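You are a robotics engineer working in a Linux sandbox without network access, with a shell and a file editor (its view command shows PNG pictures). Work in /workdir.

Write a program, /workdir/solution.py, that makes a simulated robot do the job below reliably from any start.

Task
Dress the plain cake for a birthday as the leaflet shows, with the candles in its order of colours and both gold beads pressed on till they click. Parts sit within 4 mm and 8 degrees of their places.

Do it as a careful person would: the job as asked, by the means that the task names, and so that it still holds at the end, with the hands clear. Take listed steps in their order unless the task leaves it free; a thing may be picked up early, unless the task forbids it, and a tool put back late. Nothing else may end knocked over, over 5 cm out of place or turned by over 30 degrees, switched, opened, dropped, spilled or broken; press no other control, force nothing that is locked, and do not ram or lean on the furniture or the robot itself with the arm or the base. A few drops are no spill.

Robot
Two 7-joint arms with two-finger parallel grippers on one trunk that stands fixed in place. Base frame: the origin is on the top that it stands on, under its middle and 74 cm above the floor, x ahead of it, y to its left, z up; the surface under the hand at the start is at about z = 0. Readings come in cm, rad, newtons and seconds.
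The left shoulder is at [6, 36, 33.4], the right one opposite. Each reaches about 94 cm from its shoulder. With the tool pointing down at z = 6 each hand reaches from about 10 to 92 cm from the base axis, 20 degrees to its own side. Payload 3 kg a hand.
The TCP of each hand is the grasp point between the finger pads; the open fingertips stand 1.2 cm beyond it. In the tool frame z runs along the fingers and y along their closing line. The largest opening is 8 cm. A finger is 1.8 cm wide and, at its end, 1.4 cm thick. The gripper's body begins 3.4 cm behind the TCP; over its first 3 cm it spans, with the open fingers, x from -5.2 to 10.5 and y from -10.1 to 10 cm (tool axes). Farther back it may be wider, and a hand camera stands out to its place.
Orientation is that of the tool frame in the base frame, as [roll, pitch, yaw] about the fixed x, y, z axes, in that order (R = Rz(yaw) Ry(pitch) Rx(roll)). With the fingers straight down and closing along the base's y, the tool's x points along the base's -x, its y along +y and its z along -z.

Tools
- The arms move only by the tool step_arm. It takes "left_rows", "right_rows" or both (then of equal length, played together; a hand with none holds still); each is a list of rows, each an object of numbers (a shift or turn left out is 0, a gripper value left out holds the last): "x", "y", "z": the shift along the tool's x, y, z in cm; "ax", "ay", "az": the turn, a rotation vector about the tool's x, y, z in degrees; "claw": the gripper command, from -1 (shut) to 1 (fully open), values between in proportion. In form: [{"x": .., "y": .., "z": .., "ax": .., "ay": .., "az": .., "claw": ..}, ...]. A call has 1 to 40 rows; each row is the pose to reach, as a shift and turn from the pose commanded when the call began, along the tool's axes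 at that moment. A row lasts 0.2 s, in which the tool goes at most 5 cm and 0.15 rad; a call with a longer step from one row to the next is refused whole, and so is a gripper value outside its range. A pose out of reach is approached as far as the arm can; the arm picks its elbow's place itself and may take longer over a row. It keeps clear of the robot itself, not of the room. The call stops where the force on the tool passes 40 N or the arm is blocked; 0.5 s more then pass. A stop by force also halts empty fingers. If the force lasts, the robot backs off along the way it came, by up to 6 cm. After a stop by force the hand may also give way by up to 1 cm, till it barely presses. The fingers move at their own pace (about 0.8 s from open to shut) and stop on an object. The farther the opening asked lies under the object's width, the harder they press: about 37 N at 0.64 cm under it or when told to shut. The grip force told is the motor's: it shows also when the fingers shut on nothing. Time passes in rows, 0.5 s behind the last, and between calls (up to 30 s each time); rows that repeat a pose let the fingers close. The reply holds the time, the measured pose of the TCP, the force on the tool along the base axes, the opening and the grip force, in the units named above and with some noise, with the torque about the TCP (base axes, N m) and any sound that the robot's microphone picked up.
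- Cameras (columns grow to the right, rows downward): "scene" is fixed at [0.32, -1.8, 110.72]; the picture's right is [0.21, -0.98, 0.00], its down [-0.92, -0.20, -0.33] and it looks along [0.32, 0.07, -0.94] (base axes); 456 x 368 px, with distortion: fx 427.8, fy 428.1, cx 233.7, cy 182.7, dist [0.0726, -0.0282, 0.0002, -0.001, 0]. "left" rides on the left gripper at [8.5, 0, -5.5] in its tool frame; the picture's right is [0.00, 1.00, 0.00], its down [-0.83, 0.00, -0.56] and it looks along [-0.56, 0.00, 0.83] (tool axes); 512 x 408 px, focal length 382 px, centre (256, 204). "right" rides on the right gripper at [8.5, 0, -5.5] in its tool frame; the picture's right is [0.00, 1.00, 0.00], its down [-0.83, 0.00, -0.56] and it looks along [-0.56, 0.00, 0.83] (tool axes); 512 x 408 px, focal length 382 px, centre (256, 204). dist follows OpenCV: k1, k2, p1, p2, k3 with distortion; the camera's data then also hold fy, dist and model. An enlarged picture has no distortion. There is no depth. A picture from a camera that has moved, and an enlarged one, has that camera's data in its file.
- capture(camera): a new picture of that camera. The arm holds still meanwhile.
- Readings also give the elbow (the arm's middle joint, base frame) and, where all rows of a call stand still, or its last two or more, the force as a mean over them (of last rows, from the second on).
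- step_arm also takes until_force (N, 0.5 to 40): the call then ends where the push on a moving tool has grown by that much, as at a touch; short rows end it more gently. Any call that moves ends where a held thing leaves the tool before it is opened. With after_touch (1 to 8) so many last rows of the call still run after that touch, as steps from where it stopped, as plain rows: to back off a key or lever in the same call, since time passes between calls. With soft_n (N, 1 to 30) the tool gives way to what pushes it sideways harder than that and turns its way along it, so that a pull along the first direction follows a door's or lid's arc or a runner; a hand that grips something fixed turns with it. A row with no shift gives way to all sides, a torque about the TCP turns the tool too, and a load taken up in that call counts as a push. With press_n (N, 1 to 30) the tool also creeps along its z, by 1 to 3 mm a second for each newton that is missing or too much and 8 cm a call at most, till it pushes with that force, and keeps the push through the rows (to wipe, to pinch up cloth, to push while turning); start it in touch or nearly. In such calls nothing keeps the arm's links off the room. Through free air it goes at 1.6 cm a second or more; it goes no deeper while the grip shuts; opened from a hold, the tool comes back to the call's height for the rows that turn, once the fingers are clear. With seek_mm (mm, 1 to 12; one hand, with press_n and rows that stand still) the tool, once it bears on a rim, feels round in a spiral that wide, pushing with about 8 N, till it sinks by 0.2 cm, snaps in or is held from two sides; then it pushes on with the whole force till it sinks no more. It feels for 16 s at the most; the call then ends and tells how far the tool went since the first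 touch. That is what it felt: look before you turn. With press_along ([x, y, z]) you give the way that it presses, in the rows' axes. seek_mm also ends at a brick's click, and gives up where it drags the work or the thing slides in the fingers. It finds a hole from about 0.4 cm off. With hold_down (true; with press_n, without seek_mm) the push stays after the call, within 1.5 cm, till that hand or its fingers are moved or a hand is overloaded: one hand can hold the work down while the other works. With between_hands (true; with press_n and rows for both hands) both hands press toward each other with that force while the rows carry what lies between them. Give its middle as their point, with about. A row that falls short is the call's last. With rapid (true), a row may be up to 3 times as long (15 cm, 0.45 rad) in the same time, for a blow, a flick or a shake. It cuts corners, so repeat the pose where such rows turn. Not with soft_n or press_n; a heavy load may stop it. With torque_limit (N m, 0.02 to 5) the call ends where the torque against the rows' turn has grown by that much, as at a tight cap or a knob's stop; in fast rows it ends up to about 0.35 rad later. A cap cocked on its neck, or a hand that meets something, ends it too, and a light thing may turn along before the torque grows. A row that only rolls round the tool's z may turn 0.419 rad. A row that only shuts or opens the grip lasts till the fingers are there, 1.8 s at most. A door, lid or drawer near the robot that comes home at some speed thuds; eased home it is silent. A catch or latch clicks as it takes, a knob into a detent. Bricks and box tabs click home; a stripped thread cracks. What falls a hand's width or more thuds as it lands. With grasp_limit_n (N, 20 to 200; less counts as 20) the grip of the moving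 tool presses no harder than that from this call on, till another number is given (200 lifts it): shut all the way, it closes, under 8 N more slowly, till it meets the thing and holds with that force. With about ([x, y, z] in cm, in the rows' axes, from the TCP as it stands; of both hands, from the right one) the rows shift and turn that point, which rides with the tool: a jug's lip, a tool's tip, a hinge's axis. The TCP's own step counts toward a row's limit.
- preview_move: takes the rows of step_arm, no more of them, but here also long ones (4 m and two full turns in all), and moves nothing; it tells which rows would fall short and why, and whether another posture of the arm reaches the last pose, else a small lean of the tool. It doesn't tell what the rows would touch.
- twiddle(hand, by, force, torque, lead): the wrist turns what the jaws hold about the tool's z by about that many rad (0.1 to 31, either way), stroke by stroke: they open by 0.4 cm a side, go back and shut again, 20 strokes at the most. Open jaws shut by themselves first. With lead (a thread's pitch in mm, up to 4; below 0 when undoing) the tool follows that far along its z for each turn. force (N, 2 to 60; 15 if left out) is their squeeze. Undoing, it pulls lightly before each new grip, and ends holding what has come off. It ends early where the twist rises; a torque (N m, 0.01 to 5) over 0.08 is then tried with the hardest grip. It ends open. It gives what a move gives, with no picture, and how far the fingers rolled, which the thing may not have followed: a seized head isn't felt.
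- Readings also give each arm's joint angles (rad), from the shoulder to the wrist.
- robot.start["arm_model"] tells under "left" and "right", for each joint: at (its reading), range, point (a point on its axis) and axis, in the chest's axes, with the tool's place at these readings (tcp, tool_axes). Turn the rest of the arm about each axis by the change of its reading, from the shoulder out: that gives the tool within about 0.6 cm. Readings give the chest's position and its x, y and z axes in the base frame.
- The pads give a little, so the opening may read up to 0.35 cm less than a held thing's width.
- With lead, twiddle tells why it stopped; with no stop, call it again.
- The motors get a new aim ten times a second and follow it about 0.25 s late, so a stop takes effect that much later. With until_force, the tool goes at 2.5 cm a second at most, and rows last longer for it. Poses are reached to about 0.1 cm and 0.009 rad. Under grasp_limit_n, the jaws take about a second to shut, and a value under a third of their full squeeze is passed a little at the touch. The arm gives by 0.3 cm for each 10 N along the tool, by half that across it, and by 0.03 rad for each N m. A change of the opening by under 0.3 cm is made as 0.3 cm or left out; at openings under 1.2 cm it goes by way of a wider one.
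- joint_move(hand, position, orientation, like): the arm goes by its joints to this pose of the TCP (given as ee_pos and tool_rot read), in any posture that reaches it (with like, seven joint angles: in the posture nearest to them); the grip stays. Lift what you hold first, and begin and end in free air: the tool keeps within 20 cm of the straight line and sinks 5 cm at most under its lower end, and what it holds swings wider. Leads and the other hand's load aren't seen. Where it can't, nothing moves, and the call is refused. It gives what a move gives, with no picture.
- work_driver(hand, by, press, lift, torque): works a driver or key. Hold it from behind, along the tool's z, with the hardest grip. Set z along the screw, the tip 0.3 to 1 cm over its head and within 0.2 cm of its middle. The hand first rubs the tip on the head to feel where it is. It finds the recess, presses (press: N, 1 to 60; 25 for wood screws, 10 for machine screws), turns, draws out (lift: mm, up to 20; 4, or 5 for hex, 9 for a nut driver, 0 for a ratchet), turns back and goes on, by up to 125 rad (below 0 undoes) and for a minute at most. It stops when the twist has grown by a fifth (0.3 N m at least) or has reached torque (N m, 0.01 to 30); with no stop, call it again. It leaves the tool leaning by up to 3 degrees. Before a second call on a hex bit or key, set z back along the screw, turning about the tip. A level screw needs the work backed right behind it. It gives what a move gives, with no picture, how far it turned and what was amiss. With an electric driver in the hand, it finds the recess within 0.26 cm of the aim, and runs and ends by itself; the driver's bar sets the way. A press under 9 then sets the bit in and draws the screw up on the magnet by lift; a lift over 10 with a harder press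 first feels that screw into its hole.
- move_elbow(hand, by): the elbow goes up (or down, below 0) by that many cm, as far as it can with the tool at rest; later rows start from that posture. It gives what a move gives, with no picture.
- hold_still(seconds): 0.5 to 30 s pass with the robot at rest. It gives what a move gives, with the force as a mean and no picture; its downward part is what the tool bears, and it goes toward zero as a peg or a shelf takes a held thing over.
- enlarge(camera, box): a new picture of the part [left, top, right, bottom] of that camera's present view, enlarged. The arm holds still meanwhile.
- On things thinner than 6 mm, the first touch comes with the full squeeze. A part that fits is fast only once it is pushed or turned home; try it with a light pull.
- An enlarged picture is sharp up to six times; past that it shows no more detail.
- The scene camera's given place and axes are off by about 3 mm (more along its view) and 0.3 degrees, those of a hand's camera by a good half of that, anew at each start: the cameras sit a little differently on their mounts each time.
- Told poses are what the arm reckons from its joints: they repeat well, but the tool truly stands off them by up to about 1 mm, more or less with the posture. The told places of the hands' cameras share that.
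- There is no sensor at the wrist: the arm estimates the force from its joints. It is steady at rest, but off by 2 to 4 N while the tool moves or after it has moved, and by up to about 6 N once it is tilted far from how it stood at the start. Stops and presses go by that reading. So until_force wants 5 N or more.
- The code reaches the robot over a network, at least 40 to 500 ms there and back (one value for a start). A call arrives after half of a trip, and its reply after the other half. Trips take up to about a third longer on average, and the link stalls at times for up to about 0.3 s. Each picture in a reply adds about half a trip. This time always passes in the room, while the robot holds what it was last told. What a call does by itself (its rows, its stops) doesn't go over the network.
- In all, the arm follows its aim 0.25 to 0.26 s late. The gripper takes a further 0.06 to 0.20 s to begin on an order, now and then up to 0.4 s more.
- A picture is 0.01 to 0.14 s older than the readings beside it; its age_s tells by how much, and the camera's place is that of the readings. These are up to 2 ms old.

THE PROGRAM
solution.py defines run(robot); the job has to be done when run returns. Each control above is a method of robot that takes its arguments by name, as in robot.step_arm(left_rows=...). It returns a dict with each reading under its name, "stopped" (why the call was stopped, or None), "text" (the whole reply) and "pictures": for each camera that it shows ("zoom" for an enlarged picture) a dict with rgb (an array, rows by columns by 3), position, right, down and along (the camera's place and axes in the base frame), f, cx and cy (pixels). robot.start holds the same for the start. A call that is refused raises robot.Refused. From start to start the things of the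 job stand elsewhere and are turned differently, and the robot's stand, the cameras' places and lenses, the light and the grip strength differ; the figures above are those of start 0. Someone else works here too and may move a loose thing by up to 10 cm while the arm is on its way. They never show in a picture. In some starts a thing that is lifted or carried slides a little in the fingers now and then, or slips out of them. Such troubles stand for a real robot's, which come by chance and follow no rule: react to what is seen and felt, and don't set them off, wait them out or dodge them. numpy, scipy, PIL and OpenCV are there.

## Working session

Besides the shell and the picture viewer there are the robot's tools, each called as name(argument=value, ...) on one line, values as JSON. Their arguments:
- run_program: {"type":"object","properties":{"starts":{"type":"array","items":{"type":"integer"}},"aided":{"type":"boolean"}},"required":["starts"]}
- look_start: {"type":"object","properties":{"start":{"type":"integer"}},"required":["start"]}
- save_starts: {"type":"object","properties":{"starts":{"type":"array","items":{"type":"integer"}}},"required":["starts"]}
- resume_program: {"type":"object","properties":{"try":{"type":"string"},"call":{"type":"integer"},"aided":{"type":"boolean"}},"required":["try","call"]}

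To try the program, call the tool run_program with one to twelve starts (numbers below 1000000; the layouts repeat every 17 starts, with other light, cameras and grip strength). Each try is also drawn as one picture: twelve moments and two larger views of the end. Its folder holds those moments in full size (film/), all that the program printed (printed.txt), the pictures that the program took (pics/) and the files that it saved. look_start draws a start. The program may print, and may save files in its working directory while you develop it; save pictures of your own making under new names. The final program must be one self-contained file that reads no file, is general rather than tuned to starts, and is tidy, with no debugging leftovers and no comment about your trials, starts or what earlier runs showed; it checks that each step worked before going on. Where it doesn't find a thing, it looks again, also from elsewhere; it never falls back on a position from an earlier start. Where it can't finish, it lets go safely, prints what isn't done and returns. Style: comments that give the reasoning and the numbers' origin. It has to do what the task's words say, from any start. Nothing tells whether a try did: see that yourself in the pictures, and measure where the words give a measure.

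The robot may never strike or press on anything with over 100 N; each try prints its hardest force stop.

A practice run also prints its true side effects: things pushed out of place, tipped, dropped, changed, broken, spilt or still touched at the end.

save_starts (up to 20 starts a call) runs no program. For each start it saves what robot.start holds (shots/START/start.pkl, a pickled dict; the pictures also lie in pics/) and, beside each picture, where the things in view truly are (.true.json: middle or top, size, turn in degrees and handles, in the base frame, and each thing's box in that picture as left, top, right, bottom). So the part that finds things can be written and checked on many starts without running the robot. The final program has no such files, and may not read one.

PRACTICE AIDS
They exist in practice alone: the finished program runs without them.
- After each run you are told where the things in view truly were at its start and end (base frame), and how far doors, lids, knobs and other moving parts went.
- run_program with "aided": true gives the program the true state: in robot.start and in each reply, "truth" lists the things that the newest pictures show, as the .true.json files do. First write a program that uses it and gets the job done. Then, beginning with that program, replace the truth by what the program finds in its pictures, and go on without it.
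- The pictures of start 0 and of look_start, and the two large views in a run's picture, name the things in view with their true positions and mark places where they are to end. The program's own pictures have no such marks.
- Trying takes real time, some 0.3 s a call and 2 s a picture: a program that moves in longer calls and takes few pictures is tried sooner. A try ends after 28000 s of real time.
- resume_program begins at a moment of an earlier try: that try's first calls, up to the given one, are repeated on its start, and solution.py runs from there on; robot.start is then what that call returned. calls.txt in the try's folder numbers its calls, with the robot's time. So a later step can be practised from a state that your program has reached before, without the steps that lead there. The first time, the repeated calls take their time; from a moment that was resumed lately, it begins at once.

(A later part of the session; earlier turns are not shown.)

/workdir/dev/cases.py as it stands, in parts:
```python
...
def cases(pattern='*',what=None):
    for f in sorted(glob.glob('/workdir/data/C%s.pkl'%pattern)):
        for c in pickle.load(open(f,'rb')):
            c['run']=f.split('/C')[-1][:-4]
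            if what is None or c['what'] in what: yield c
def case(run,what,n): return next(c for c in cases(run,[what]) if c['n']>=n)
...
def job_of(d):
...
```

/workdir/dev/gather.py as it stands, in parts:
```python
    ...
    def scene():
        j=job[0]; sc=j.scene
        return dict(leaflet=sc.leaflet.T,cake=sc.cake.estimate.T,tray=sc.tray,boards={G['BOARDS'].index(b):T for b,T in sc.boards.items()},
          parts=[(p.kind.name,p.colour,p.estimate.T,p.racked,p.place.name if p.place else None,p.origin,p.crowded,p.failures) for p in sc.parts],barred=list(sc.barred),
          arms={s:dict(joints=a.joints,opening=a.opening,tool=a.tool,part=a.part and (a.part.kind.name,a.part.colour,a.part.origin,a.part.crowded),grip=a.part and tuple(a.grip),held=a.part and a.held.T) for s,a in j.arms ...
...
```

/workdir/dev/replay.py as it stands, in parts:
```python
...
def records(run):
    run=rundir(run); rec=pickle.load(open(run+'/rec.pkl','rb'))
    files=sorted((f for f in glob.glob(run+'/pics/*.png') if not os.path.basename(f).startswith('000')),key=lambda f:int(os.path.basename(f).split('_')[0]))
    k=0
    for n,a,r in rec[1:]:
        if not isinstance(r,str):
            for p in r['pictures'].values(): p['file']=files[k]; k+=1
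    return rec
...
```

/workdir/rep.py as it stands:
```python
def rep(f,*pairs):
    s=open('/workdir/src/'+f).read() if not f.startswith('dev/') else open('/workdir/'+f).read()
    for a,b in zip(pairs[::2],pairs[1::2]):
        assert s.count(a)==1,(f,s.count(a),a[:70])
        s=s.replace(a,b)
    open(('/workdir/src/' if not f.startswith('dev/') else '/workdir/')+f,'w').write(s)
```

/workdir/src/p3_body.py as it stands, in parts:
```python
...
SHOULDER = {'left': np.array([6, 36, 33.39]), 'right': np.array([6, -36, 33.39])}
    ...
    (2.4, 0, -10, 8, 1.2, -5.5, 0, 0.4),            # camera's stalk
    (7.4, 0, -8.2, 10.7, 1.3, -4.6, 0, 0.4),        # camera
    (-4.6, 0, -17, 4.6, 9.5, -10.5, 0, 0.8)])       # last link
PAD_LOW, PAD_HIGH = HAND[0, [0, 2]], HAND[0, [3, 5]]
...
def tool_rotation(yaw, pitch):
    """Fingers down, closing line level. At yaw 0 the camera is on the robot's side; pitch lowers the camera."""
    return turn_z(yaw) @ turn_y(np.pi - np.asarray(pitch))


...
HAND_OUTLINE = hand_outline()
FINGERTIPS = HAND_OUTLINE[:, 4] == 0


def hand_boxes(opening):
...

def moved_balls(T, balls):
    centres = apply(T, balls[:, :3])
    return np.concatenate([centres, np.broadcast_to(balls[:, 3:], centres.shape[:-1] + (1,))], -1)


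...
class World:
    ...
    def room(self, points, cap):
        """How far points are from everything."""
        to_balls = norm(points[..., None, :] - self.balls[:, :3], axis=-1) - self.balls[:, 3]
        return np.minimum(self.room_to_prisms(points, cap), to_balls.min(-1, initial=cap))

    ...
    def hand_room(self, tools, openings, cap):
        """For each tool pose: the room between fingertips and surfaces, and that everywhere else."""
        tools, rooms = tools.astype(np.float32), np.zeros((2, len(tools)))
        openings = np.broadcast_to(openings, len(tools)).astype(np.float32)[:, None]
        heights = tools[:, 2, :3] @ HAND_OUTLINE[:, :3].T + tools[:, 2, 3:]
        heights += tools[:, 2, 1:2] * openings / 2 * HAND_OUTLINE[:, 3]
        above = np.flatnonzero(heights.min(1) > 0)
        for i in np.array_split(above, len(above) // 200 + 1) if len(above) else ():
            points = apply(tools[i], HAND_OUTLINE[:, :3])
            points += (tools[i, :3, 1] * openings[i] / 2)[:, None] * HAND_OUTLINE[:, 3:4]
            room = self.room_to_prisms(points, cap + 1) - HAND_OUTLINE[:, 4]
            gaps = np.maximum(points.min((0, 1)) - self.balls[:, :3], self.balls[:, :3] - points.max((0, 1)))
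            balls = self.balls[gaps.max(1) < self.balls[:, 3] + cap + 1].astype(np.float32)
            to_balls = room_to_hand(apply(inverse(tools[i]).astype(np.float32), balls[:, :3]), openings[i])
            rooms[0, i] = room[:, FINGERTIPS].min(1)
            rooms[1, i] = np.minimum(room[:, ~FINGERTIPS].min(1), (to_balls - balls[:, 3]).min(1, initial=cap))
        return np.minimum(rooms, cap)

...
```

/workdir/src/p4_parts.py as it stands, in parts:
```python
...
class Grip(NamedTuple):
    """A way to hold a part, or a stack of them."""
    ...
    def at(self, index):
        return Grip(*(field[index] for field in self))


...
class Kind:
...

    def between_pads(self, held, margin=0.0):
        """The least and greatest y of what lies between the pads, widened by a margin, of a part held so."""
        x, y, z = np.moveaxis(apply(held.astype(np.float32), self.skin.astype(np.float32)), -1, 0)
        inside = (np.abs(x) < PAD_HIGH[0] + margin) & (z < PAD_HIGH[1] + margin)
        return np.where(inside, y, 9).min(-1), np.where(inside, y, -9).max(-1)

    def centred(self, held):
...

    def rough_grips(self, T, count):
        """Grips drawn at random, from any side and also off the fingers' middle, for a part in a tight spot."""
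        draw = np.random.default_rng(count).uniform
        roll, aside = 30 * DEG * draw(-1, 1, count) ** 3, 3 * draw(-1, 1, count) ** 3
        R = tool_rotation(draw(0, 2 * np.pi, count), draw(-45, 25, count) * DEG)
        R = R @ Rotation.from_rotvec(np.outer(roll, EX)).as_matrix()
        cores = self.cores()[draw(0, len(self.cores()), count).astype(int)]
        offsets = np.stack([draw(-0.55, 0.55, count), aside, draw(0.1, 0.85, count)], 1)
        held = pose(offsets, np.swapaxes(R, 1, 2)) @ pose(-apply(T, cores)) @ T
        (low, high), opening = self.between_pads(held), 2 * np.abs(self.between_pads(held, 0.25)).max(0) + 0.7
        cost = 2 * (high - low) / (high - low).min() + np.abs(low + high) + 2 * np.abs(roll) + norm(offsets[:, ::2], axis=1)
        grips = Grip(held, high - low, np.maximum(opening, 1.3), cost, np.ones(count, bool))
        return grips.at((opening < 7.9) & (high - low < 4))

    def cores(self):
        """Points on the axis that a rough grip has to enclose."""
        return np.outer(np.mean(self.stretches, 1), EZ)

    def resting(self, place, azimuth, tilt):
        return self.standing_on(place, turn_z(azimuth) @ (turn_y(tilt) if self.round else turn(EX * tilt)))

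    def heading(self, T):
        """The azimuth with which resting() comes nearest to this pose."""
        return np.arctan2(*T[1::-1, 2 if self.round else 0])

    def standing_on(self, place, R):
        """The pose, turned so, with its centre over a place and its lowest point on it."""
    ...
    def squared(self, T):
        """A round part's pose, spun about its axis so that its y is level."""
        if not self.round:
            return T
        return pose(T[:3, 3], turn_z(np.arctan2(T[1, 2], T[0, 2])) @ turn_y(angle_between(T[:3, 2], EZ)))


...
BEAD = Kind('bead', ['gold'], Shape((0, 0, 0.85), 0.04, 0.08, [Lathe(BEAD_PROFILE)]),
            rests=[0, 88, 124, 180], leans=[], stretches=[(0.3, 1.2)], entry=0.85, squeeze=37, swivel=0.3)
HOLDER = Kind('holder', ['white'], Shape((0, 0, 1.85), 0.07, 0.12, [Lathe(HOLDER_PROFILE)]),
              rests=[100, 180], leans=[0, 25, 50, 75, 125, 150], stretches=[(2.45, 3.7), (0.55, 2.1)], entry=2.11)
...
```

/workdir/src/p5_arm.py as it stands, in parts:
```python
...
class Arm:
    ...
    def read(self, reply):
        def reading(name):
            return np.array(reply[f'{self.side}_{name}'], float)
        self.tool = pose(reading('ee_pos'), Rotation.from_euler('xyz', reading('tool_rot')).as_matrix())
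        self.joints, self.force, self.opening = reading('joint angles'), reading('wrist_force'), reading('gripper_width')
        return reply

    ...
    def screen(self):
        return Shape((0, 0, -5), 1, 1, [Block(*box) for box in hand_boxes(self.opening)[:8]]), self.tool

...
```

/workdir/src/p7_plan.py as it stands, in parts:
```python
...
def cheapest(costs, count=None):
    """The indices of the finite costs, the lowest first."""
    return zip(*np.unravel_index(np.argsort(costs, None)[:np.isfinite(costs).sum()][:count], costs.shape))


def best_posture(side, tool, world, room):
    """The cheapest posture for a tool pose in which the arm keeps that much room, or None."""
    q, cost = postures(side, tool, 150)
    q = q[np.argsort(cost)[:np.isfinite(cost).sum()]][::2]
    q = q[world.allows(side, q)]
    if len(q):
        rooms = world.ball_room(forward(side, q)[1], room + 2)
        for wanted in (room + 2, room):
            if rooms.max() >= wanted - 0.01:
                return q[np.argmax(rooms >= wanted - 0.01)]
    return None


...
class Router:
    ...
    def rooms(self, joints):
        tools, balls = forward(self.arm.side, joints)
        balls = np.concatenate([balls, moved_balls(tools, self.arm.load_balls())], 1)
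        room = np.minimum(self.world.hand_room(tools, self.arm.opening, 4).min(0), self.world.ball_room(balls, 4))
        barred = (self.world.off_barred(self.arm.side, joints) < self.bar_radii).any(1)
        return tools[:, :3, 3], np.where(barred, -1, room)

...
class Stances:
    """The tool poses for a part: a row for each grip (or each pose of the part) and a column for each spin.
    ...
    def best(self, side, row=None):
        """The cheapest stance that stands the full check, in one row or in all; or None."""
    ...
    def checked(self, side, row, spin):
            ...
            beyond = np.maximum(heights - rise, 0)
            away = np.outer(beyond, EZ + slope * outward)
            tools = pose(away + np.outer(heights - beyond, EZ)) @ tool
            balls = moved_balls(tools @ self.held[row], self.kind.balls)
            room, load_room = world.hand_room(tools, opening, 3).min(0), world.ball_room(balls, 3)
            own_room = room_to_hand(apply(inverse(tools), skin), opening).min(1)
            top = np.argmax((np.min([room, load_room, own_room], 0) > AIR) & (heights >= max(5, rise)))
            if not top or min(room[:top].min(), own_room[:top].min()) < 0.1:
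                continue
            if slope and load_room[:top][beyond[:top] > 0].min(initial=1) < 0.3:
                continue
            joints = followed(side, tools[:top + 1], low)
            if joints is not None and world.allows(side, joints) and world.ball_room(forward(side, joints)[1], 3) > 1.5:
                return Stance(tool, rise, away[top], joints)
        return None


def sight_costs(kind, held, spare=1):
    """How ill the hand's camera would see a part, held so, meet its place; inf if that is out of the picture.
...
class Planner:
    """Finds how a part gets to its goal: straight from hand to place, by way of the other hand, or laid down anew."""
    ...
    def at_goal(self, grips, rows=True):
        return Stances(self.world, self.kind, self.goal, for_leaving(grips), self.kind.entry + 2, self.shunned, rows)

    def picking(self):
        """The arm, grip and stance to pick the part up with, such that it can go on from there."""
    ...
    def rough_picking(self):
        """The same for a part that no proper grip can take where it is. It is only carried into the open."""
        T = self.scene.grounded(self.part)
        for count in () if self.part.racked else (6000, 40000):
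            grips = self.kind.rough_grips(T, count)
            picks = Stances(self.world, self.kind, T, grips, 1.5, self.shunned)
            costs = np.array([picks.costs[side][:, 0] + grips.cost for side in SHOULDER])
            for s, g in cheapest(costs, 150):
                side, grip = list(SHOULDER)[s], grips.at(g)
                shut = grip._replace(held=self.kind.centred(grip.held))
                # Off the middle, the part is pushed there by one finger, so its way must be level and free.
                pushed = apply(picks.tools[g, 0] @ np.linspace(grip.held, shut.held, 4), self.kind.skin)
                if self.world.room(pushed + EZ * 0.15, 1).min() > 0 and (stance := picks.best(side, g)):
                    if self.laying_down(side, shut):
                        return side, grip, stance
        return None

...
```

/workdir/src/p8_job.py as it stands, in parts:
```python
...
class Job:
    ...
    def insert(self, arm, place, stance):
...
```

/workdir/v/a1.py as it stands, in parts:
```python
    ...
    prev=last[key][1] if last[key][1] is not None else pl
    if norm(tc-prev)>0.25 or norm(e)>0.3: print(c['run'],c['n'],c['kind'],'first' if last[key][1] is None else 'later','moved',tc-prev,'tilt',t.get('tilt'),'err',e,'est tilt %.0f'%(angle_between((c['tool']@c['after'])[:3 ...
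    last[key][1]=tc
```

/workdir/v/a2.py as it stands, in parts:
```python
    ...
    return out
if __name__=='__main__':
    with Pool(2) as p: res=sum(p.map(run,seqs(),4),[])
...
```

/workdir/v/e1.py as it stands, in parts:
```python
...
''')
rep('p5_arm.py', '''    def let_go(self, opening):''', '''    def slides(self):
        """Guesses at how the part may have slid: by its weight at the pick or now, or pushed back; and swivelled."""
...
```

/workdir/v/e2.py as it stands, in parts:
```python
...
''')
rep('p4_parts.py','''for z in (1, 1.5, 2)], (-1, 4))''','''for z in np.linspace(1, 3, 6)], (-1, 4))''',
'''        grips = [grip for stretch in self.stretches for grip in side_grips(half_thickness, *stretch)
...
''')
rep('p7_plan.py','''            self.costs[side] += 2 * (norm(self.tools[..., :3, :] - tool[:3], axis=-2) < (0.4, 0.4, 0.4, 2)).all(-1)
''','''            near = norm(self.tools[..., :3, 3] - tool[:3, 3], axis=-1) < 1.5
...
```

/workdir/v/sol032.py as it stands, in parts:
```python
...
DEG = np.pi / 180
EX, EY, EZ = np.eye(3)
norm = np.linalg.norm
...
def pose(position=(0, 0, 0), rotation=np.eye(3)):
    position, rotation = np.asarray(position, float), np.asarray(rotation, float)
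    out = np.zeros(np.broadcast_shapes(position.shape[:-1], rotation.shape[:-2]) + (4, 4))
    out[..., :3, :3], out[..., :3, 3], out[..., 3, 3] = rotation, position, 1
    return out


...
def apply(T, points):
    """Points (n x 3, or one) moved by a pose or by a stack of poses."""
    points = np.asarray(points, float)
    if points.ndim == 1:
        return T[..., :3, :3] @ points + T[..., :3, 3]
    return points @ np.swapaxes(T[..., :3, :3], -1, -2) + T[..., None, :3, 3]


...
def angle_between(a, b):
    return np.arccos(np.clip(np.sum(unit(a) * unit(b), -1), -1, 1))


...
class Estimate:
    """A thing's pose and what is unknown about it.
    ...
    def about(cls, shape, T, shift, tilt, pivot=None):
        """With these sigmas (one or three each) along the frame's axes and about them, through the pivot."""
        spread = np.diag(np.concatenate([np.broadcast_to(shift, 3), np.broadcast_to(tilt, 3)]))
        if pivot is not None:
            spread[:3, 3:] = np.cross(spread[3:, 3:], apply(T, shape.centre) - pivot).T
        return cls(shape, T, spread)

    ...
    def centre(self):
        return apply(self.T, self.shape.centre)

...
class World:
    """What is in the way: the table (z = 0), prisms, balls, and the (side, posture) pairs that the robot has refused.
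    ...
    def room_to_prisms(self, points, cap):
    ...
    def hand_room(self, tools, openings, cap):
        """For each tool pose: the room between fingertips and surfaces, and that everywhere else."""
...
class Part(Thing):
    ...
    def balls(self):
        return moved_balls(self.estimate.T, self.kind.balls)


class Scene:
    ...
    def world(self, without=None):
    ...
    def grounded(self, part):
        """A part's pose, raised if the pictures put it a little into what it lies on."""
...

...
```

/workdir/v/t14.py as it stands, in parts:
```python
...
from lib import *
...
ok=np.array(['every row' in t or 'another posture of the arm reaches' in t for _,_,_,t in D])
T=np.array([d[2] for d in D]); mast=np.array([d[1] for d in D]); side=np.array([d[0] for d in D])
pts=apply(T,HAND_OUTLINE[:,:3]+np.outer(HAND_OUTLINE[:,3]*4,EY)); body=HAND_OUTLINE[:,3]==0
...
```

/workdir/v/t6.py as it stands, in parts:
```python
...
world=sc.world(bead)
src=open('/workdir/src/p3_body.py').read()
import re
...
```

View /workdir/v/p.png

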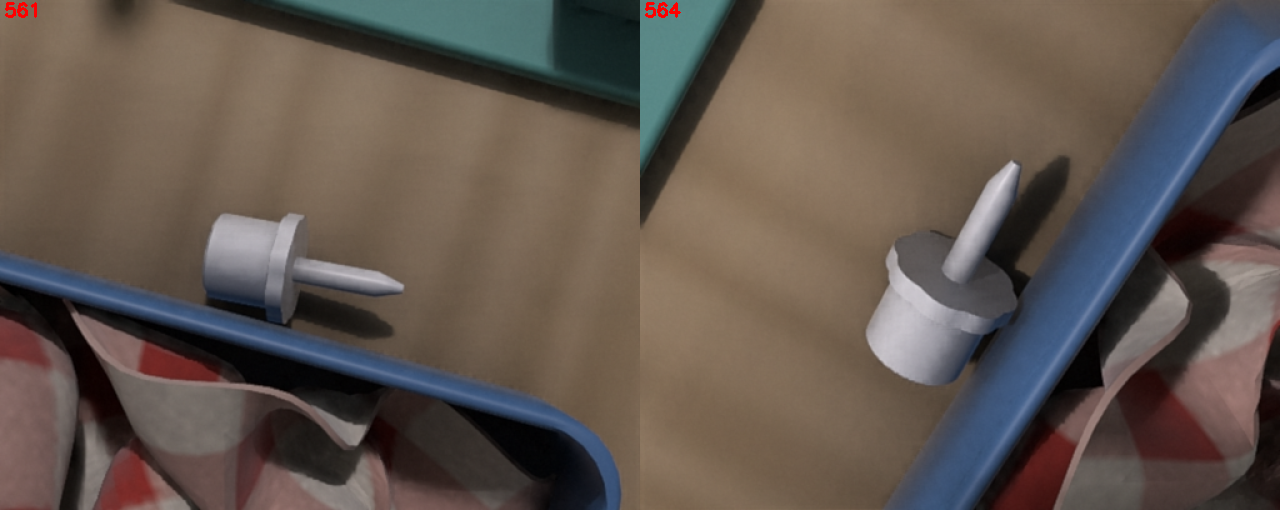

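```bash
cd /workdir && cat > v/e3.py <<'E'
import sys; sys.path.insert(0,'/workdir')
from rep import rep
s=open('/workdir/src/p4_parts.py').read()
a=s.index("    def rough_grips(self, T, count):"); b=s.index("    def resting(self, place")
rep('p4_parts.py', s[a:b], '''    def rough_grips(self, T, count):
        """Grips drawn at random for a part in a tight spot: leaning, askew or off the fingers' middle."""
        draw = np.random.default_rng(count).uniform
        roll = 30 * DEG * draw(-1, 1, count) ** 3
        R = tool_rotation(draw(0, 2 * np.pi, count), draw(-55, 35, count) * DEG)
        R = R @ Rotation.from_rotvec(np.outer(roll, EX)).as_matrix()
        # The fingers have to shut across the part's axis or along it. Caught slantwise, it would shoot out.
        along = np.abs(R[:, :, 1] @ T[:3, 2]).clip(0, 1)
        skew = np.minimum(np.arcsin(along), np.arccos(along)) * (self is not BEAD)
        kept = np.flatnonzero(skew < draw(0, 32 * DEG, count))[:count // 3]
        roll, R, skew, count = roll[kept], R[kept], skew[kept], len(kept)
        cores = self.cores()[draw(0, len(self.cores()), count).astype(int)]
        offsets = np.stack([draw(-0.6, 0.6, count), 3 * draw(-1, 1, count) ** 3, draw(0.1, 0.85, count)], 1)
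        held = pose(offsets, np.swapaxes(R, 1, 2)) @ pose(-apply(T, cores)) @ T
        (low, high), (inner_low, inner_high), outer = self.between_pads(held, (0, -0.25, 0.25)).swapaxes(0, 1)
        opening = 2 * np.abs(outer).max(0) + 0.7
        cost = 0.5 * (high - low) + np.abs(low + high) + 2 * np.abs(roll) + 4 * skew + norm(offsets[:, ::2], axis=1)
        grips = Grip(held, high - low, np.maximum(opening, 1.3), cost, np.ones(count, bool))
        # Nor may the pads touch it with their very edges alone.
        return grips.at((opening < 7.9) & (high - low < np.minimum(inner_high - inner_low + 0.3, 4)))

    def cores(self):
        """Points on the axis, one of which a rough grip has to enclose."""
        return np.outer(np.concatenate([np.linspace(*stretch, 7)[1:-1] for stretch in self.stretches]), EZ)

''',
'''    def between_pads(self, held, margin=0.0):
        """The least and greatest y of what lies between the pads, widened by a margin, of a part held so."""
        x, y, z = np.moveaxis(apply(held.astype(np.float32), self.skin.astype(np.float32)), -1, 0)
        inside = (np.abs(x) < PAD_HIGH[0] + margin) & (z < PAD_HIGH[1] + margin)
        return np.where(inside, y, 9).min(-1), np.where(inside, y, -9).max(-1)
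''','''    def between_pads(self, held, margins=(0,)):
        """The least and the greatest y, of a part held so, between pads that are widened by each of the margins."""
        x, y, z = np.moveaxis(apply(held.astype(np.float32), self.skin.astype(np.float32)), -1, 0)
        beyond = np.maximum(np.abs(x) - PAD_HIGH[0], z - PAD_HIGH[1])
        return np.array([[np.where(beyond < margin, y, 9).min(-1) for margin in margins],
                         [np.where(beyond < margin, y, -9).max(-1) for margin in margins]])
''')
rep('p3_body.py','''    (7.4, 0, -8.2, 10.7, 1.3, -4.6, 0, 0.4),        # camera
''','''    (7.4, 0, -8.2, 9.6, 1.3, -4.7, 0, 0.4),         # camera, which leans, in two steps
    (9.6, 0, -8.2, 10.7, 1.3, -5.9, 0, 0.4),
''',
'''FINGERTIPS = HAND_OUTLINE[:, 4] == 0
''','''FINGERTIPS, HAND_BODY = HAND_OUTLINE[:, 4] == 0, HAND_OUTLINE[:, 3] == 0
''',
'''def moved_balls(T, balls):''','''def room_to_shoulders(points):
    """The robot refuses to bring a hand's body nearer than this, by height, to the upright through a shoulder."""
    least = np.interp(points[..., 2], (13, 17, 22, 27, 40, 46), (10.2, 9, 9, 11, 11, 0))
    return np.hypot(points[..., 0] - SHOULDER['left'][0], np.abs(points[..., 1]) - SHOULDER['left'][1]) - least


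def moved_balls(T, balls):''',
'''            rooms[1, i] = np.minimum(room[:, ~FINGERTIPS].min(1), (to_balls - balls[:, 3]).min(1, initial=cap))
''','''            rooms[1, i] = np.min([room[:, ~FINGERTIPS].min(1), (to_balls - balls[:, 3]).min(1, initial=cap),
                                  room_to_shoulders(points[:, HAND_BODY]).min(1)], 0)
''')
rep('p5_arm.py','hand_boxes(self.opening)[:8]','hand_boxes(self.opening)[:8]')
rep('p7_plan.py','(6000, 40000)','(20000, 150000)')
E
python3 v/e3.py; cat > v/t15.py <<'E'
import sys; sys.path.insert(0,'/workdir/v')
from t14 import *
r=room_to_shoulders(pts[:,body]).min(1)
for s in ('right','left'):
    k=(side==s)&~mast&(rm>-9)
    print(s,' '.join('%.1f:%d/%d'%(a,ok[k&(r>=a)&(r<a+.3)].sum(),(k&(r>=a)&(r<a+.3)).sum()) for a in np.arange(-1.5,3,.3)))
E
python3 v/t15.py
```

```text
right -1.5:2/18 -1.2:2/15 -0.9:3/11 -0.6:8/15 -0.3:11/19 0.0:11/15 0.3:16/16 0.6:10/11 0.9:17/17 1.2:14/14 1.5:12/12 1.8:10/11 2.1:11/11 2.4:7/7 2.7:5/5
left -1.5:5/15 -1.2:4/21 -0.9:8/21 -0.6:4/18 -0.3:10/23 0.0:15/18 0.3:12/15 0.6:11/11 0.9:13/14 1.2:8/8 1.5:7/9 1.8:11/11 2.1:9/9 2.4:12/12 2.7:6/6
```

```bash
cd /workdir && cat > dev/why.py <<'E'
from cases import *
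import collections,sys
np.set_printoptions(precision=2,suppress=True,linewidth=200)
def setup(c):
    job=job_of(c['scene']); part=job.scene.parts[c['part']]
    if 'at' in c: part.estimate=Estimate.about(part.kind.shape,c['at'],.05,.01); part.origin=c['at']
    return job,part,Planner(job.scene,part,c['goal'],[])
def plot(job,part,R=22):
    c=part.estimate.centre; x,y=np.meshgrid(np.linspace(R,-R,440)+c[0],np.linspace(R,-R,440)+c[1],indexing='ij'); im=np.full(x.shape+(3,),255,np.uint8); w=job.scene.world()
    for z,col in ((0.3,(200,200,160)),(1.5,(150,200,150)),(3.0,(100,160,220)),(6,(60,60,220)),(12,(120,0,120))):
        p=np.stack([x,y,0*x+z],-1); m=w.room_to_prisms(p,1)<=0
        for b in w.balls:
            if abs(b[2]-z)<b[3]+0.5: m|=np.hypot(x-b[0],y-b[1])<b[3]
        im[m]=col
    for b in part.balls(): cv2.circle(im,(int((R-(b[1]-c[1]))*220/R),int((R-(b[0]-c[0]))*220/R)),int(b[3]*220/R),(0,0,0),-1)
    return im
def reason(st,side,r,sp):
    """line of checked() at which it gave up"""
    seen=[]
    def tr(f,ev,a):
        if f.f_code.co_name!='checked': return None
        def l(f,ev,a):
            if ev=='line':
                t=open(f.f_code.co_filename).read().split('\n'); x=t[f.f_lineno-1].strip()
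                if x in('continue','return None'): seen.append(t[f.f_lineno-2].strip()[3:14])
            return l
        return l
    sys.settrace(tr); ok=st.checked(side,r,sp); sys.settrace(None)
    return 'ok' if ok else '|'.join(dict.fromkeys(seen))
def desc(T): return '%s p%.0f y%.0f r%.0f'%(T[:3,3].round(1),np.arcsin(-T[2,0])/DEG,np.arctan2(-T[1,0],-T[0,0])/DEG,np.arcsin(T[2,1])/DEG)
def why(c):
    job,part,pl=setup(c); kind=part.kind; T=job.scene.grounded(part); print(c['run'],c['n'],kind.name,part.estimate.centre.round(1),'tilt %.0f'%(angle_between(T[:3,2],EZ)/DEG),'crowded',part.crowded,'places',np.array(pl.open_places)[:,:2].tolist())
    for name,grips,TT in (('proper',kind.grips,kind.squared(T)),('rough',kind.rough_grips(T,150000),T)):
        st=Stances(pl.world,kind,TT,grips,1.5); room=st.world.hand_room(st.tools.reshape(-1,4,4),st.openings.repeat(st.tools.shape[1]),2)
        print(' ',name,len(grips.cost),'tips',(room[0]>.12).sum(),'hand',(room.min(0)>.12).sum(),{s:int(np.isfinite(st.costs[s]).sum()) for s in SHOULDER},end=' ')
        for s in SHOULDER: print(s,dict(collections.Counter(reason(st,s,r,sp) for r,sp in cheapest(st.costs[s],40))),end='; ')
        print()
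    t=time.time(); p=pl.picking() or pl.rough_picking()
    print('  plan',p and (p[0],bool(p[1].rough),desc(p[2].tool),'w%.2f o%.2f'%(p[1].width,p[1].opening),p[2].away,pl.world.hand_room(p[2].tool[None],p[1].opening,2).ravel()),'%.0fs'%(time.time()-t))
    return plot(job,part)
if __name__=='__main__':
    ims=[why(case(a.split(':')[0],'picking',int(a.split(':')[1]))) for a in sys.argv[1:]]
    cv2.imwrite('/workdir/v/p.png',np.hstack(ims))
E
cd dev; python3 - <<'E'
from cases import *
for c in cases('032_start4',['picking']):
    p=c['scene']['parts'][c['part']]
    if c['plan'] is None: print(c['n'],p[0],p[2][:3,3].round(1),end='; ')
E
echo; python3 why.py 032_start15:564 032_start9:519 032_start9:273 2>&1 | sed 's/  */ /g' | cut -c1-330
```

```text
531 holder [26.8 28.8  2.2]; 540 holder [29.5 30.5  2.2]; 549 holder [26.8 28.8  2.2]; 559 holder [29.5 30.5  2.2]; 994 bead [ 10.2 -25.3   0. ]; 1002 bead [ 10.2 -25.2   0. ]; 1013 bead [ 10.2 -25.3   0. ]; 1021 bead [ 10.2 -25.3   0. ]; 1030 bead [ 10.2 -25.3   0. ]; 1045 bead [ 10.2 -25.2   0. ]; 1083 bead [ 10.2 -25.3   0. ]; 1111 bead [ 10.2 -25.2   0. ]; 1121 bead [ 10.2 -25.3   0. ]; 1130 bead [ 10.2 -25.3   0. ]; 1159 bead [ 10.2 -25.3   0. ]; 1184 bead [ 10.2 -25.3   0. ]; 1195 bead [ 10.2 -25.3   0. ]; 1204 bead [ 10.2 -25.3   0. ]; 1213 bead [ 10.2 -25.3   0. ]; 
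032_start15 564 holder [33. 53.8 1.1] tilt 100 crowded True places [[25.0, -45.0], [37.0, -45.0], [49.0, -45.0], [19.0, 18.0], [19.0, 3.0]]
 proper 348 tips 0 hand 0 {'left': 0, 'right': 0} left {}; right {}; 
 rough 33521 tips 165 hand 56 {'left': 56, 'right': 0} left {'not top or |slope and l|urn Stance(': 16, 'not top or |urn Stance(': 21, 'ok': 3}; right {}; 
 plan None 5s
032_start9 519 holder [26.9 16.5 1.1] tilt 100 crowded True places [[25.0, -45.0], [49.0, 36.0], [49.0, -45.0], [49.0, -33.0], [40.0, -6.0]]
 proper 348 tips 16 hand 0 {'left': 0, 'right': 0} left {}; right {}; 
 rough 33475 tips 246 hand 0 {'left': 0, 'right': 0} left {}; right {}; 
 plan None 5s
032_start9 273 holder [26. 19.1 1.4] tilt 45 crowded True places [[25.0, -45.0], [49.0, 36.0], [49.0, -45.0], [49.0, -33.0], [40.0, -6.0]]
 proper 348 tips 8 hand 2 {'left': 2, 'right': 2} left {'ok': 1, 'self.world.': 1}; right {'self.world.': 1, 'ok': 1}; 
 rough 34635 tips 379 hand 39 {'left': 39, 'right': 39} left {'self.world.': 37, 'not top or |urn Stance(': 1, 'ok': 1}; right {'self.world.': 37, 'low is None': 2}; 
 plan ('left', True, '[27.1 19.1 2.8] p2 y-95 r-1', 'w2.24 o4.46', array([0. , 0. , 3.5]), array([0.13, 0.19])) 10s
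```

```bash
cd /workdir/dev; python3 - <<'E'
from why import *
for c in cases('03*',['shut']):
    if c['rough']:
        k=KINDS[c['kind']]; p=apply(c['held'],k.skin); ins=(abs(p[:,0])<.9)&(p[:,2]<1.2); q=p[ins]
        print(c['run'],c['n'],c['kind'],'open %.2f'%c['opening'],'axis',c['held'][:3,2],'contacts',q[q[:,1].argmin()],q[q[:,1].argmax()],desc(c['tool']))
job,part,pl=setup(case('032_start9','picking',519)); im=plot(job,part,14)
sys.path.insert(0,'/workdir')
from dev.replay import records
rec=records('032_start9'); ims=[cv2.resize(cv2.imread(list(rec[n][2]['pictures'].values())[0]['file']),(552,440)) for n in (545,556)]
cv2.imwrite('/workdir/v/p.png',np.hstack([im]+ims))
E
```

```text
030_start1 462 holder open 0.36 axis [-0.64  0.72  0.24] contacts [ 0.28 -1.27  0.25] [-0.79  1.27  0.8 ] [45.7 20.4  2.6] p8 y-152 r-1
030_start5 294 holder open 1.59 axis [-0.53 -0.82  0.22] contacts [ 0.52 -1.17  0.72] [-0.15  1.17  0.55] [34.7 11.3  1.5] p6 y-86 r1
030_start6 420 holder open 0.36 axis [0.82 0.56 0.12] contacts [-0.79 -1.13  0.57] [0.56 1.13 0.96] [32.7 28.4  2.7] p5 y-18 r-0
030_start6 502 holder open 0.41 axis [0.42 0.85 0.31] contacts [ 0.02 -1.59  0.48] [0.85 1.59 0.87] [45.2 26.4  2.6] p-15 y-18 r1
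032_start10 135 banner open 1.22 axis [ 0.63 -0.01 -0.77] contacts [ 0.81 -0.64  0.13] [0.24 0.64 1.19] [ 24.7 -38.3   3.4] p-39 y4 r0
032_start10 467 holder open 2.24 axis [ 0.54 -0.77  0.32] contacts [-0.66 -1.19  0.7 ] [-0.12  1.19  0.54] [28.4 29.1  2.4] p-14 y-170 r-0
032_start10 596 holder open 0.35 axis [0.99 0.08 0.11] contacts [-0.39 -0.29  0.42] [0.86 0.29 0.57] [ 49.3 -44.3   1.9] p3 y43 r0
032_start10 808 holder open 0.32 axis [-1.   -0.03 -0.05] contacts [-0.71 -0.26  0.32] [0.57 0.26 0.38] [48.5 32.9  1.6] p-13 y32 r0
032_start10 832 holder open 0.35 axis [-0.92  0.01  0.38] contacts [ 0.41 -0.25  0.46] [-0.77  0.25  1.  ] [48.3 33.2  1.9] p12 y-29 r2
032_start10 856 holder open 0.38 axis [-0.98 -0.04  0.17] contacts [-0.76 -0.26  0.3 ] [0.25 0.26 0.16] [49.7 33.4  1.5] p-0 y-146 r2
032_start10 880 holder open 0.35 axis [-0.98  0.    0.2 ] contacts [ 0.26 -0.24  0.28] [-0.76  0.24  0.49] [48.  32.7  1.7] p1 y6 r1
032_start10 904 holder open 0.38 axis [-0.96  0.05  0.28] contacts [ 0.3  -0.27  0.26] [-0.68  0.27  0.53] [48.1 33.6  1.6] p6 y-53 r-1
032_start10 928 holder open 0.38 axis [-0.99  0.01  0.14] contacts [ 0.5  -0.25  0.15] [-0.78  0.25  0.33] [48.7 33.5  1.4] p-3 y-108 r0
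032_start10 952 holder open 0.38 axis [ 1.    0.06 -0.05] contacts [-0.22 -0.27  0.4 ] [0.79 0.27 0.35] [48.6 33.8  1.8] p13 y106 r-1
032_start10 991 holder open 0.38 axis [-0.99 -0.04 -0.15] contacts [-0.79 -0.26  0.36] [0.22 0.26 0.51] [48.2 33.2  1.8] p-20 y-10 r0
032_start10 1014 holder open 0.32 axis [-1.    0.01 -0.02] contacts [ 0.26 -0.24  0.44] [-0.78  0.24  0.39] [48.1 32.9  1.7] p-12 y17 r-2
032_start10 1038 holder open 0.32 axis [-1.   -0.02  0.02] contacts [-0.85 -0.25  0.36] [0.44 0.25 0.34] [48.2 33.1  1.7] p-10 y-38 r1
032_start10 1062 holder open 0.35 axis [0.95 0.09 0.28] contacts [-0.3  -0.3   0.41] [0.9  0.3  0.78] [48.8 33.9  1.9] p-6 y116 r1
032_start10 1086 holder open 0.35 axis [ 1.   -0.05  0.07] contacts [ 0.66 -0.27  0.42] [-0.34  0.27  0.35] [50.2 32.6  1.7] p6 y-61 r-0
032_start10 1109 holder open 0.38 axis [ 0.98 -0.04  0.19] contacts [ 0.9  -0.26  0.26] [-0.36  0.26  0.01] [48.3 32.5  1.5] p-1 y-153 r0
032_start10 1133 holder open 0.35 axis [0.97 0.05 0.23] contacts [-0.2  -0.27  0.49] [0.78 0.27 0.72] [49.1 31.9  1.8] p-3 y-89 r-2
032_start4 570 holder open 2.32 axis [0.73 0.64 0.24] contacts [-0.57 -1.21  0.56] [-0.6   1.21  0.85] [26.8 32.5  2.5] p-6 y1 r0
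032_start9 558 holder open 2.32 axis [-0.64 -0.76 -0.09] contacts [-0.9  -1.4   0.79] [0.35 1.4  0.77] [26.6 16.1  2.1] p-25 y84 r-1
```

View /workdir/v/p.png

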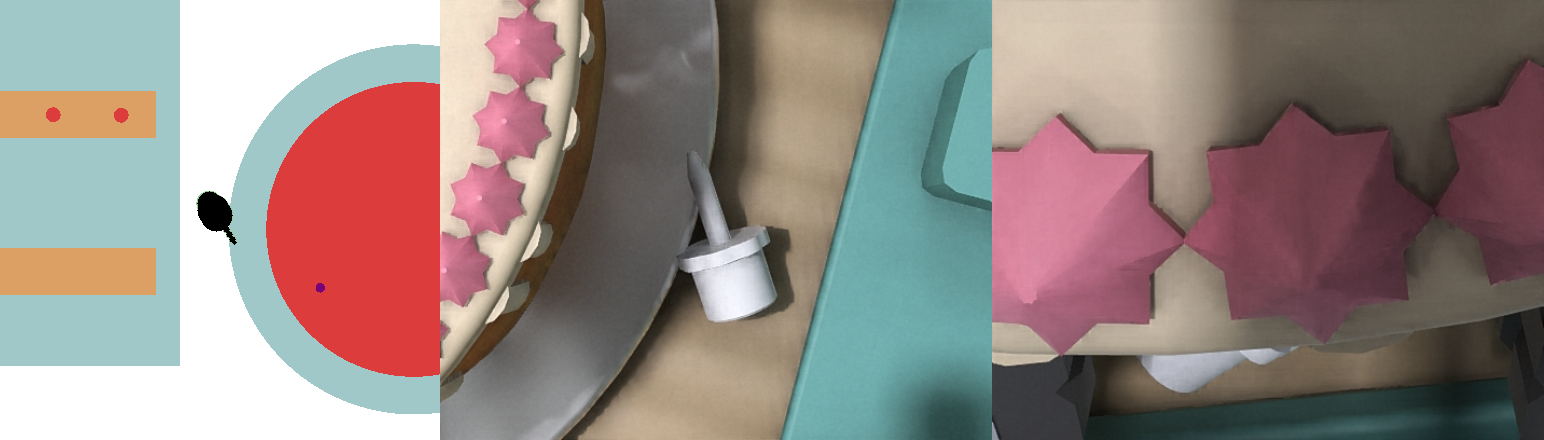

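```bash
cd /workdir && cat > v/e4.py <<'E'
import sys; sys.path.insert(0,'/workdir')
from rep import rep
rep('p4_parts.py','''        # The fingers have to shut across the part's axis or along it. Caught slantwise, it would shoot out.
''','''        # The fingers best shut across the part's axis or along it, so fewer of the slantwise grips are kept.
''','draw(0, 32 * DEG, count))[:count // 3]','draw(0, 60 * DEG, count))[:count // 3]',
'''        # Nor may the pads touch it with their very edges alone.
        return grips.at((opening < 7.9) & (high - low < np.minimum(inner_high - inner_low + 0.3, 4)))
''','''        # Touched slantwise, and by the very edge of a pad, the part would shoot out.
        on_edge = (high - low) - (inner_high - inner_low) > np.where(skew < 25 * DEG, 0.3, 0.05)
        return grips.at((opening < 7.9) & (high - low < 4) & ~on_edge)
''')
rep('p7_plan.py','''                if self.world.room(pushed + EZ * 0.15, 1).min() > 0 and (stance := picks.best(side, g)):
''','''                touching = (self.world.room(pushed + EZ * 0.15, 1) <= 0).mean(1)
                if touching.max() <= touching[0] + 0.01 and (stance := picks.best(side, g)):
''','cheapest(costs, 150)','cheapest(costs, 300)')
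E
python3 v/e4.py; cd dev; python3 why.py 032_start15:564 032_start9:519 032_start4:994 032_start10:800 032_start10:585 2>&1 | sed 's/  */ /g' | cut -c1-300
```

```text
032_start15 564 holder [33. 53.8 1.1] tilt 100 crowded True places [[25.0, -45.0], [37.0, -45.0], [49.0, -45.0], [19.0, 18.0], [19.0, 3.0]]
 proper 348 tips 0 hand 0 {'left': 0, 'right': 0} left {}; right {}; 
 rough 28687 tips 112 hand 37 {'left': 37, 'right': 0} left {'not top or |slope and l|urn Stance(': 13, 'not top or |urn Stance(': 21, 'ok': 3}; right {}; 
 plan ('left', True, '[32.5 53.4 1.9] p12 y90 r2', 'w3.79 o5.61', array([0. , 0. , 5.5]), array([0.22, 0.33])) 4s
032_start9 519 holder [26.9 16.5 1.1] tilt 100 crowded True places [[25.0, -45.0], [49.0, 36.0], [49.0, -45.0], [49.0, -33.0], [40.0, -6.0]]
 proper 348 tips 16 hand 0 {'left': 0, 'right': 0} left {}; right {}; 
 rough 28766 tips 299 hand 0 {'left': 0, 'right': 0} left {}; right {}; 
 plan ('right', True, '[28.9 16.7 1.8] p-23 y70 r-2', 'w2.41 o5.70', array([ 0. , 0. , 12.5]), array([0.17, 0.2 ])) 1s
032_start4 994 bead [ 10.2 -25.3 0.9] tilt 0 crowded True places [[49.0, 39.0], [49.0, -27.0], [49.0, -39.0], [37.0, -12.0], [37.0, 6.0]]
 proper 348 tips 1292 hand 0 {'left': 0, 'right': 0} left {}; right {}; 
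 rough 48386 tips 2909 hand 0 {'left': 0, 'right': 0} left {}; right {}; 
 plan None 2s
032_start10 824 holder [49.2 32.7 1.1] tilt 100 crowded False places [[49.0, 33.0], [49.0, -45.0], [49.0, 45.0], [49.0, -33.0], [19.0, -15.0]]
 proper 348 tips 303 hand 255 {'left': 239, 'right': 63} left {'ok': 40}; right {'ok': 40}; 
 rough 28898 tips 6188 hand 5293 {'left': 5140, 'right': 1167} left {'ok': 40}; right {'ok': 40}; 
 plan ('left', True, '[48.4 33.2 1.9] p16 y152 r-0', 'w0.49 o1.33', array([0. , 0. , 3.5]), array([0.49, 2. ])) 6s
032_start10 588 holder [ 48.7 -45. 1.1] tilt 100 crowded False places [[49.0, -45.0], [49.0, 45.0], [49.0, -33.0], [19.0, -15.0], [19.0, 9.0]]
 proper 348 tips 303 hand 274 {'left': 0, 'right': 274} left {}; right {'ok': 39, 'not top or |urn Stance(': 1}; 
 rough 28969 tips 6150 hand 5616 {'left': 0, 'right': 5520} left {}; right {'ok': 39, 'not top or |urn Stance(': 1}; 
 plan ('right', True, '[ 49.6 -44.2 1.7] p-1 y38 r1', 'w0.49 o1.30', array([0. , 0. , 3.5]), array([0.42, 2. ])) 6s
```

```bash
cd /workdir/dev; grep -v -e go_look -e see_load -e follow -e examine ../runs/032_start10/log.txt | sed 's/  */ /g' | cut -c1-130 | awk '$1>=530 && $1<=640' | grep -v -e "study" -e REFUSED| head -24; python3 - <<'E'
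from why import *
c=case('032_start10','picking',824)
job,part,pl=setup(c); print(c['goal'][:3,3],job.scene.cake.estimate.centre,np.arctan2(*job.scene.cake.estimate.T[1::-1,0])/DEG,[(p.kind.name,p.estimate.centre.round(1),p.place and p.place.name) for p in job.scene.parts if norm(p.estimate.centre[:2]-c['goal'][:2,3])<9],len(job.scene.barred))
g=HOLDER.grips; sight=sight_costs(HOLDER,g.held); st=pl.at_goal(g,np.isfinite(sight))
room=st.world.hand_room(st.tools.reshape(-1,4,4),st.openings.repeat(36),2).reshape(2,-1,36)[:,np.isfinite(sight)]
print(np.isfinite(sight).sum(),(room[0]>.12).sum(),(room.min(0)>.12).sum(),{s:int(np.isfinite(st.costs[s]).sum()) for s in SHOULDER})
for s in SHOULDER: print(s,dict(collections.Counter(reason(st,s,r,sp) for r,sp in cheapest(st.costs[s],60))),[desc(st.tools[i]) for i in cheapest(st.costs[s],3)])
E
```

```text
 532 783 63 pick holder
 538 789 65 picking -> left [48.4 33.6 1.9] p0 y-59 held [0.9 0. 0.47] a100 rise [0. 0. 3.5]
 546 801 65 shut_on -> 0.35 of 0.48
 549 804 66 lay_down left [48.1 33. 2. ] p0 y-0
 556 816 66 pick holder
 562 823 68 picking -> left [48.3 33.2 1.8] p11 y-2 held [1.03 0. 0.5 ] a90 rise [0. 0. 3.5]
 570 834 68 shut_on -> 0.38 of 0.48
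 573 838 69 lay_down left [48.4 32.6 1.9] p10 y30
 580 849 69 pick holder
 588 860 74 picking -> None
 596 879 74 shut_on -> 0.35 of 0.58
 598 882 74 lay_down right [ 48.9 -44.2 1.9] p4 y104
 605 893 74 fill ===== holder 5
 605 893 74 pick holder
 611 903 75 picking -> right [ 49.1 -44.1 1.8] p0 y101 held [-0.9 0. 0.37] a100 rise [0. 0. 3.5]
 619 918 76 shut_on -> 0.35 of 0.48
 622 921 76 hand_over right
 635 945 77 shut_on -> 1.57 of 1.64
 640 954 77 insert left [30.5 -9. 9.5] p30 y-107
[29.89  3.04  5.43] [31.94 -2.81  7.55] -86.65571393055575 [('pole', array([35.5,  3.4, 12.6]), 'left pole'), ('banner', array([35.6, -2.6, 17.5]), 'banner'), ('bead', array([35.3,  3.4, 20. ]), 'bead on the left pole'), ('holder', array([25.7, -3.2,  7.2]), 'holder 3'), ('holder', array([26.7,  0.7,  7.2]), 'holder 2'), ('candle', array([25.8, -3.2, 11.4]), 'green candle'), ('candle', array([26.8,  0.7, 11.3]), 'yellow candle')] 0
60 1980 3 {'left': 3, 'right': 3}
left {'not top or |urn Stance(': 3} ['[29.7  3.6  9.5] p30 y-77 r0', '[29.7  3.6  9.5] p30 y-67 r0', '[29.9  3.1 10. ] p40 y-77 r0']
right {'ok': 1, 'not top or |urn Stance(': 2} ['[29.9  3.1 10. ] p40 y-77 r0', '[29.7  3.6  9.5] p30 y-67 r0', '[29.7  3.6  9.5] p30 y-77 r0']
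```

```bash
cd /workdir/dev; cat > ../v/g1.py <<'E'
import sys; sys.path.insert(0,'/workdir/dev')
from why import *
c=case('032_start10','picking',538)
job,part,pl=setup(c); print(c['goal'][:3,3],[(p.kind.name,p.estimate.centre.round(1),p.place and p.place.name) for p in job.scene.parts if norm(p.estimate.centre[:2]-c['goal'][:2,3])<19])
g=HOLDER.grips; sight=sight_costs(HOLDER,g.held); st=pl.at_goal(g,np.isfinite(sight))
room=st.world.hand_room(st.tools.reshape(-1,4,4),st.openings.repeat(36),2).reshape(2,-1,36)[:,np.isfinite(sight)]
print(np.isfinite(sight).sum(),(room[0]>.12).sum(),(room.min(0)>.12).sum(),{s:int(np.isfinite(st.costs[s]).sum()) for s in SHOULDER})
for s in SHOULDER:
    d=collections.defaultdict(list)
    for r,sp in cheapest(st.costs[s],200): d[reason(st,s,r,sp)].append(' '.join(desc(st.tools[r,sp]).split()[-3:-1]))
    for k,v in d.items(): print(s,k,dict(collections.Counter(v)))
E
python3 ../v/g1.py | sed 's/  */ /g' | cut -c1-600
```

```text
[29.85 3.04 5.39] [('candle', array([33.4, 17.5, 4.3]), None), ('pole', array([35.3, 3.4, 12.7]), 'left pole'), ('pole', array([36. , -8.6, 12.7]), 'right pole'), ('banner', array([35.6, -2.5, 17.6]), 'banner'), ('bead', array([35.4, 3.4, 20.3]), 'bead on the left pole'), ('bead', array([35.8, -8.7, 20.2]), 'bead on the right pole'), ('holder', array([25.7, -3.2, 7.2]), 'holder 3'), ('holder', array([26.7, 0.7, 7.2]), 'holder 2'), ('holder', array([27.2, -6.8, 7.2]), 'holder 4')]
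60 1980 33 {'left': 29, 'right': 33}
left not top or |urn Stance( {'p20 y-47': 3, 'p20 y-57': 3, 'p-30 y113': 4, 'p30 y-67': 4, 'p-30 y123': 4, 'p20 y-37': 1, 'p30 y-57': 3, 'p30 y-47': 2, 'p30 y-77': 1, 'p40 y-77': 1, 'p30 y-37': 1}
left low is None {'p40 y13': 1}
left slope and l|not top or |urn Stance( {'p40 y-27': 1}
right ok {'p-30 y113': 4, 'p40 y-77': 1, 'p-30 y123': 4, 'p40 y-67': 1}
right not top or |urn Stance( {'p30 y-67': 4, 'p40 y-57': 1, 'p30 y-57': 3, 'p40 y-47': 1, 'p30 y-47': 2, 'p20 y-47': 3, 'p30 y-77': 1, 'p20 y-57': 3, 'p40 y-37': 1, 'p20 y-37': 1}
right low is None {'p30 y-37': 1, 'p40 y13': 1, 'p40 y-27': 1}
```

```bash
cd /workdir/dev; cat >> ../v/g1.py <<'E'
print('----')
ok=np.flatnonzero(np.isfinite(sight))
print(sorted(collections.Counter(round(angle_between(g.held[r,:3,2],-EZ)/DEG)*np.sign(g.held[r,0,2]) for r in ok).items()))
for r in ok:
  for sp in range(36):
    T=st.tools[r,sp]; d=desc(T).split()
    if d[-2]=='y3' and d[-3] in('p0','p10','p20','p30') and g.cost[r]<1.1:
        print(desc(T),'%.2f'%g.cost[r],st.world.hand_room(T[None],st.openings[r],2).ravel(),[(p.kind.name,World(balls=p.balls()).hand_room(T[None],st.openings[r],2)[1,0].round(1)) for p in job.scene.parts if World(balls=p.balls()).hand_room(T[None],st.openings[r],2).min()<1],World(st.world.prisms).hand_room(T[None],st.openings[r],2).ravel())
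E
python3 ../v/g1.py | sed 's/  */ /g' | sed -n '/----/,$p' | cut -c1-300 | head -14
```

```text
----
[(np.float64(-40.0), 1), (np.float64(-30.0), 6), (np.float64(-20.0), 9), (np.float64(-10.0), 9), (np.float64(0.0), 9), (np.float64(10.0), 8), (np.float64(20.0), 9), (np.float64(30.0), 4), (np.float64(70.0), 1), (np.float64(80.0), 4)]
[29.7 3. 9.4] p10 y3 r0 0.96 [ 0.51 -0.38] [('pole', np.float64(0.5)), ('banner', np.float64(0.6))] [0.51 2. ]
[30.1 3.1 9.4] p10 y3 r0 1.06 [ 0.58 -0.25] [('pole', np.float64(0.1)), ('banner', np.float64(0.2)), ('bead', np.float64(0.9))] [0.58 2. ]
[29.6 3. 9.2] p10 y3 r0 0.93 [ 0.4 -0.48] [('pole', np.float64(0.6)), ('banner', np.float64(0.7))] [0.4 2. ]
[29.7 3. 9.3] p10 y3 r0 0.90 [ 0.41 -0.48] [('pole', np.float64(0.5)), ('banner', np.float64(0.6))] [0.41 2. ]
[29.9 3. 9.3] p10 y3 r0 0.91 [ 0.45 -0.42] [('pole', np.float64(0.3)), ('banner', np.float64(0.4))] [0.45 2. ]
[29.6 3. 9.4] p20 y3 r0 1.05 [ 0.5 -0.39] [] [0.5 2. ]
[29.5 3. 9.3] p20 y3 r0 0.99 [ 0.37 -0.53] [] [0.37 1.91]
[29.6 3. 9.3] p20 y3 r0 0.97 [ 0.41 -0.47] [] [0.41 1.95]
[30. 3.1 9.4] p20 y3 r0 0.98 [ 0.45 -0.39] [] [0.45 1.99]
[29.7 3. 9.4] p30 y3 r0 0.95 [ 0.45 -0.35] [] [0.45 1.84]
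[29.9 3. 9.5] p30 y3 r0 1.04 [ 0.55 -0.33] [] [0.55 1.94]
```

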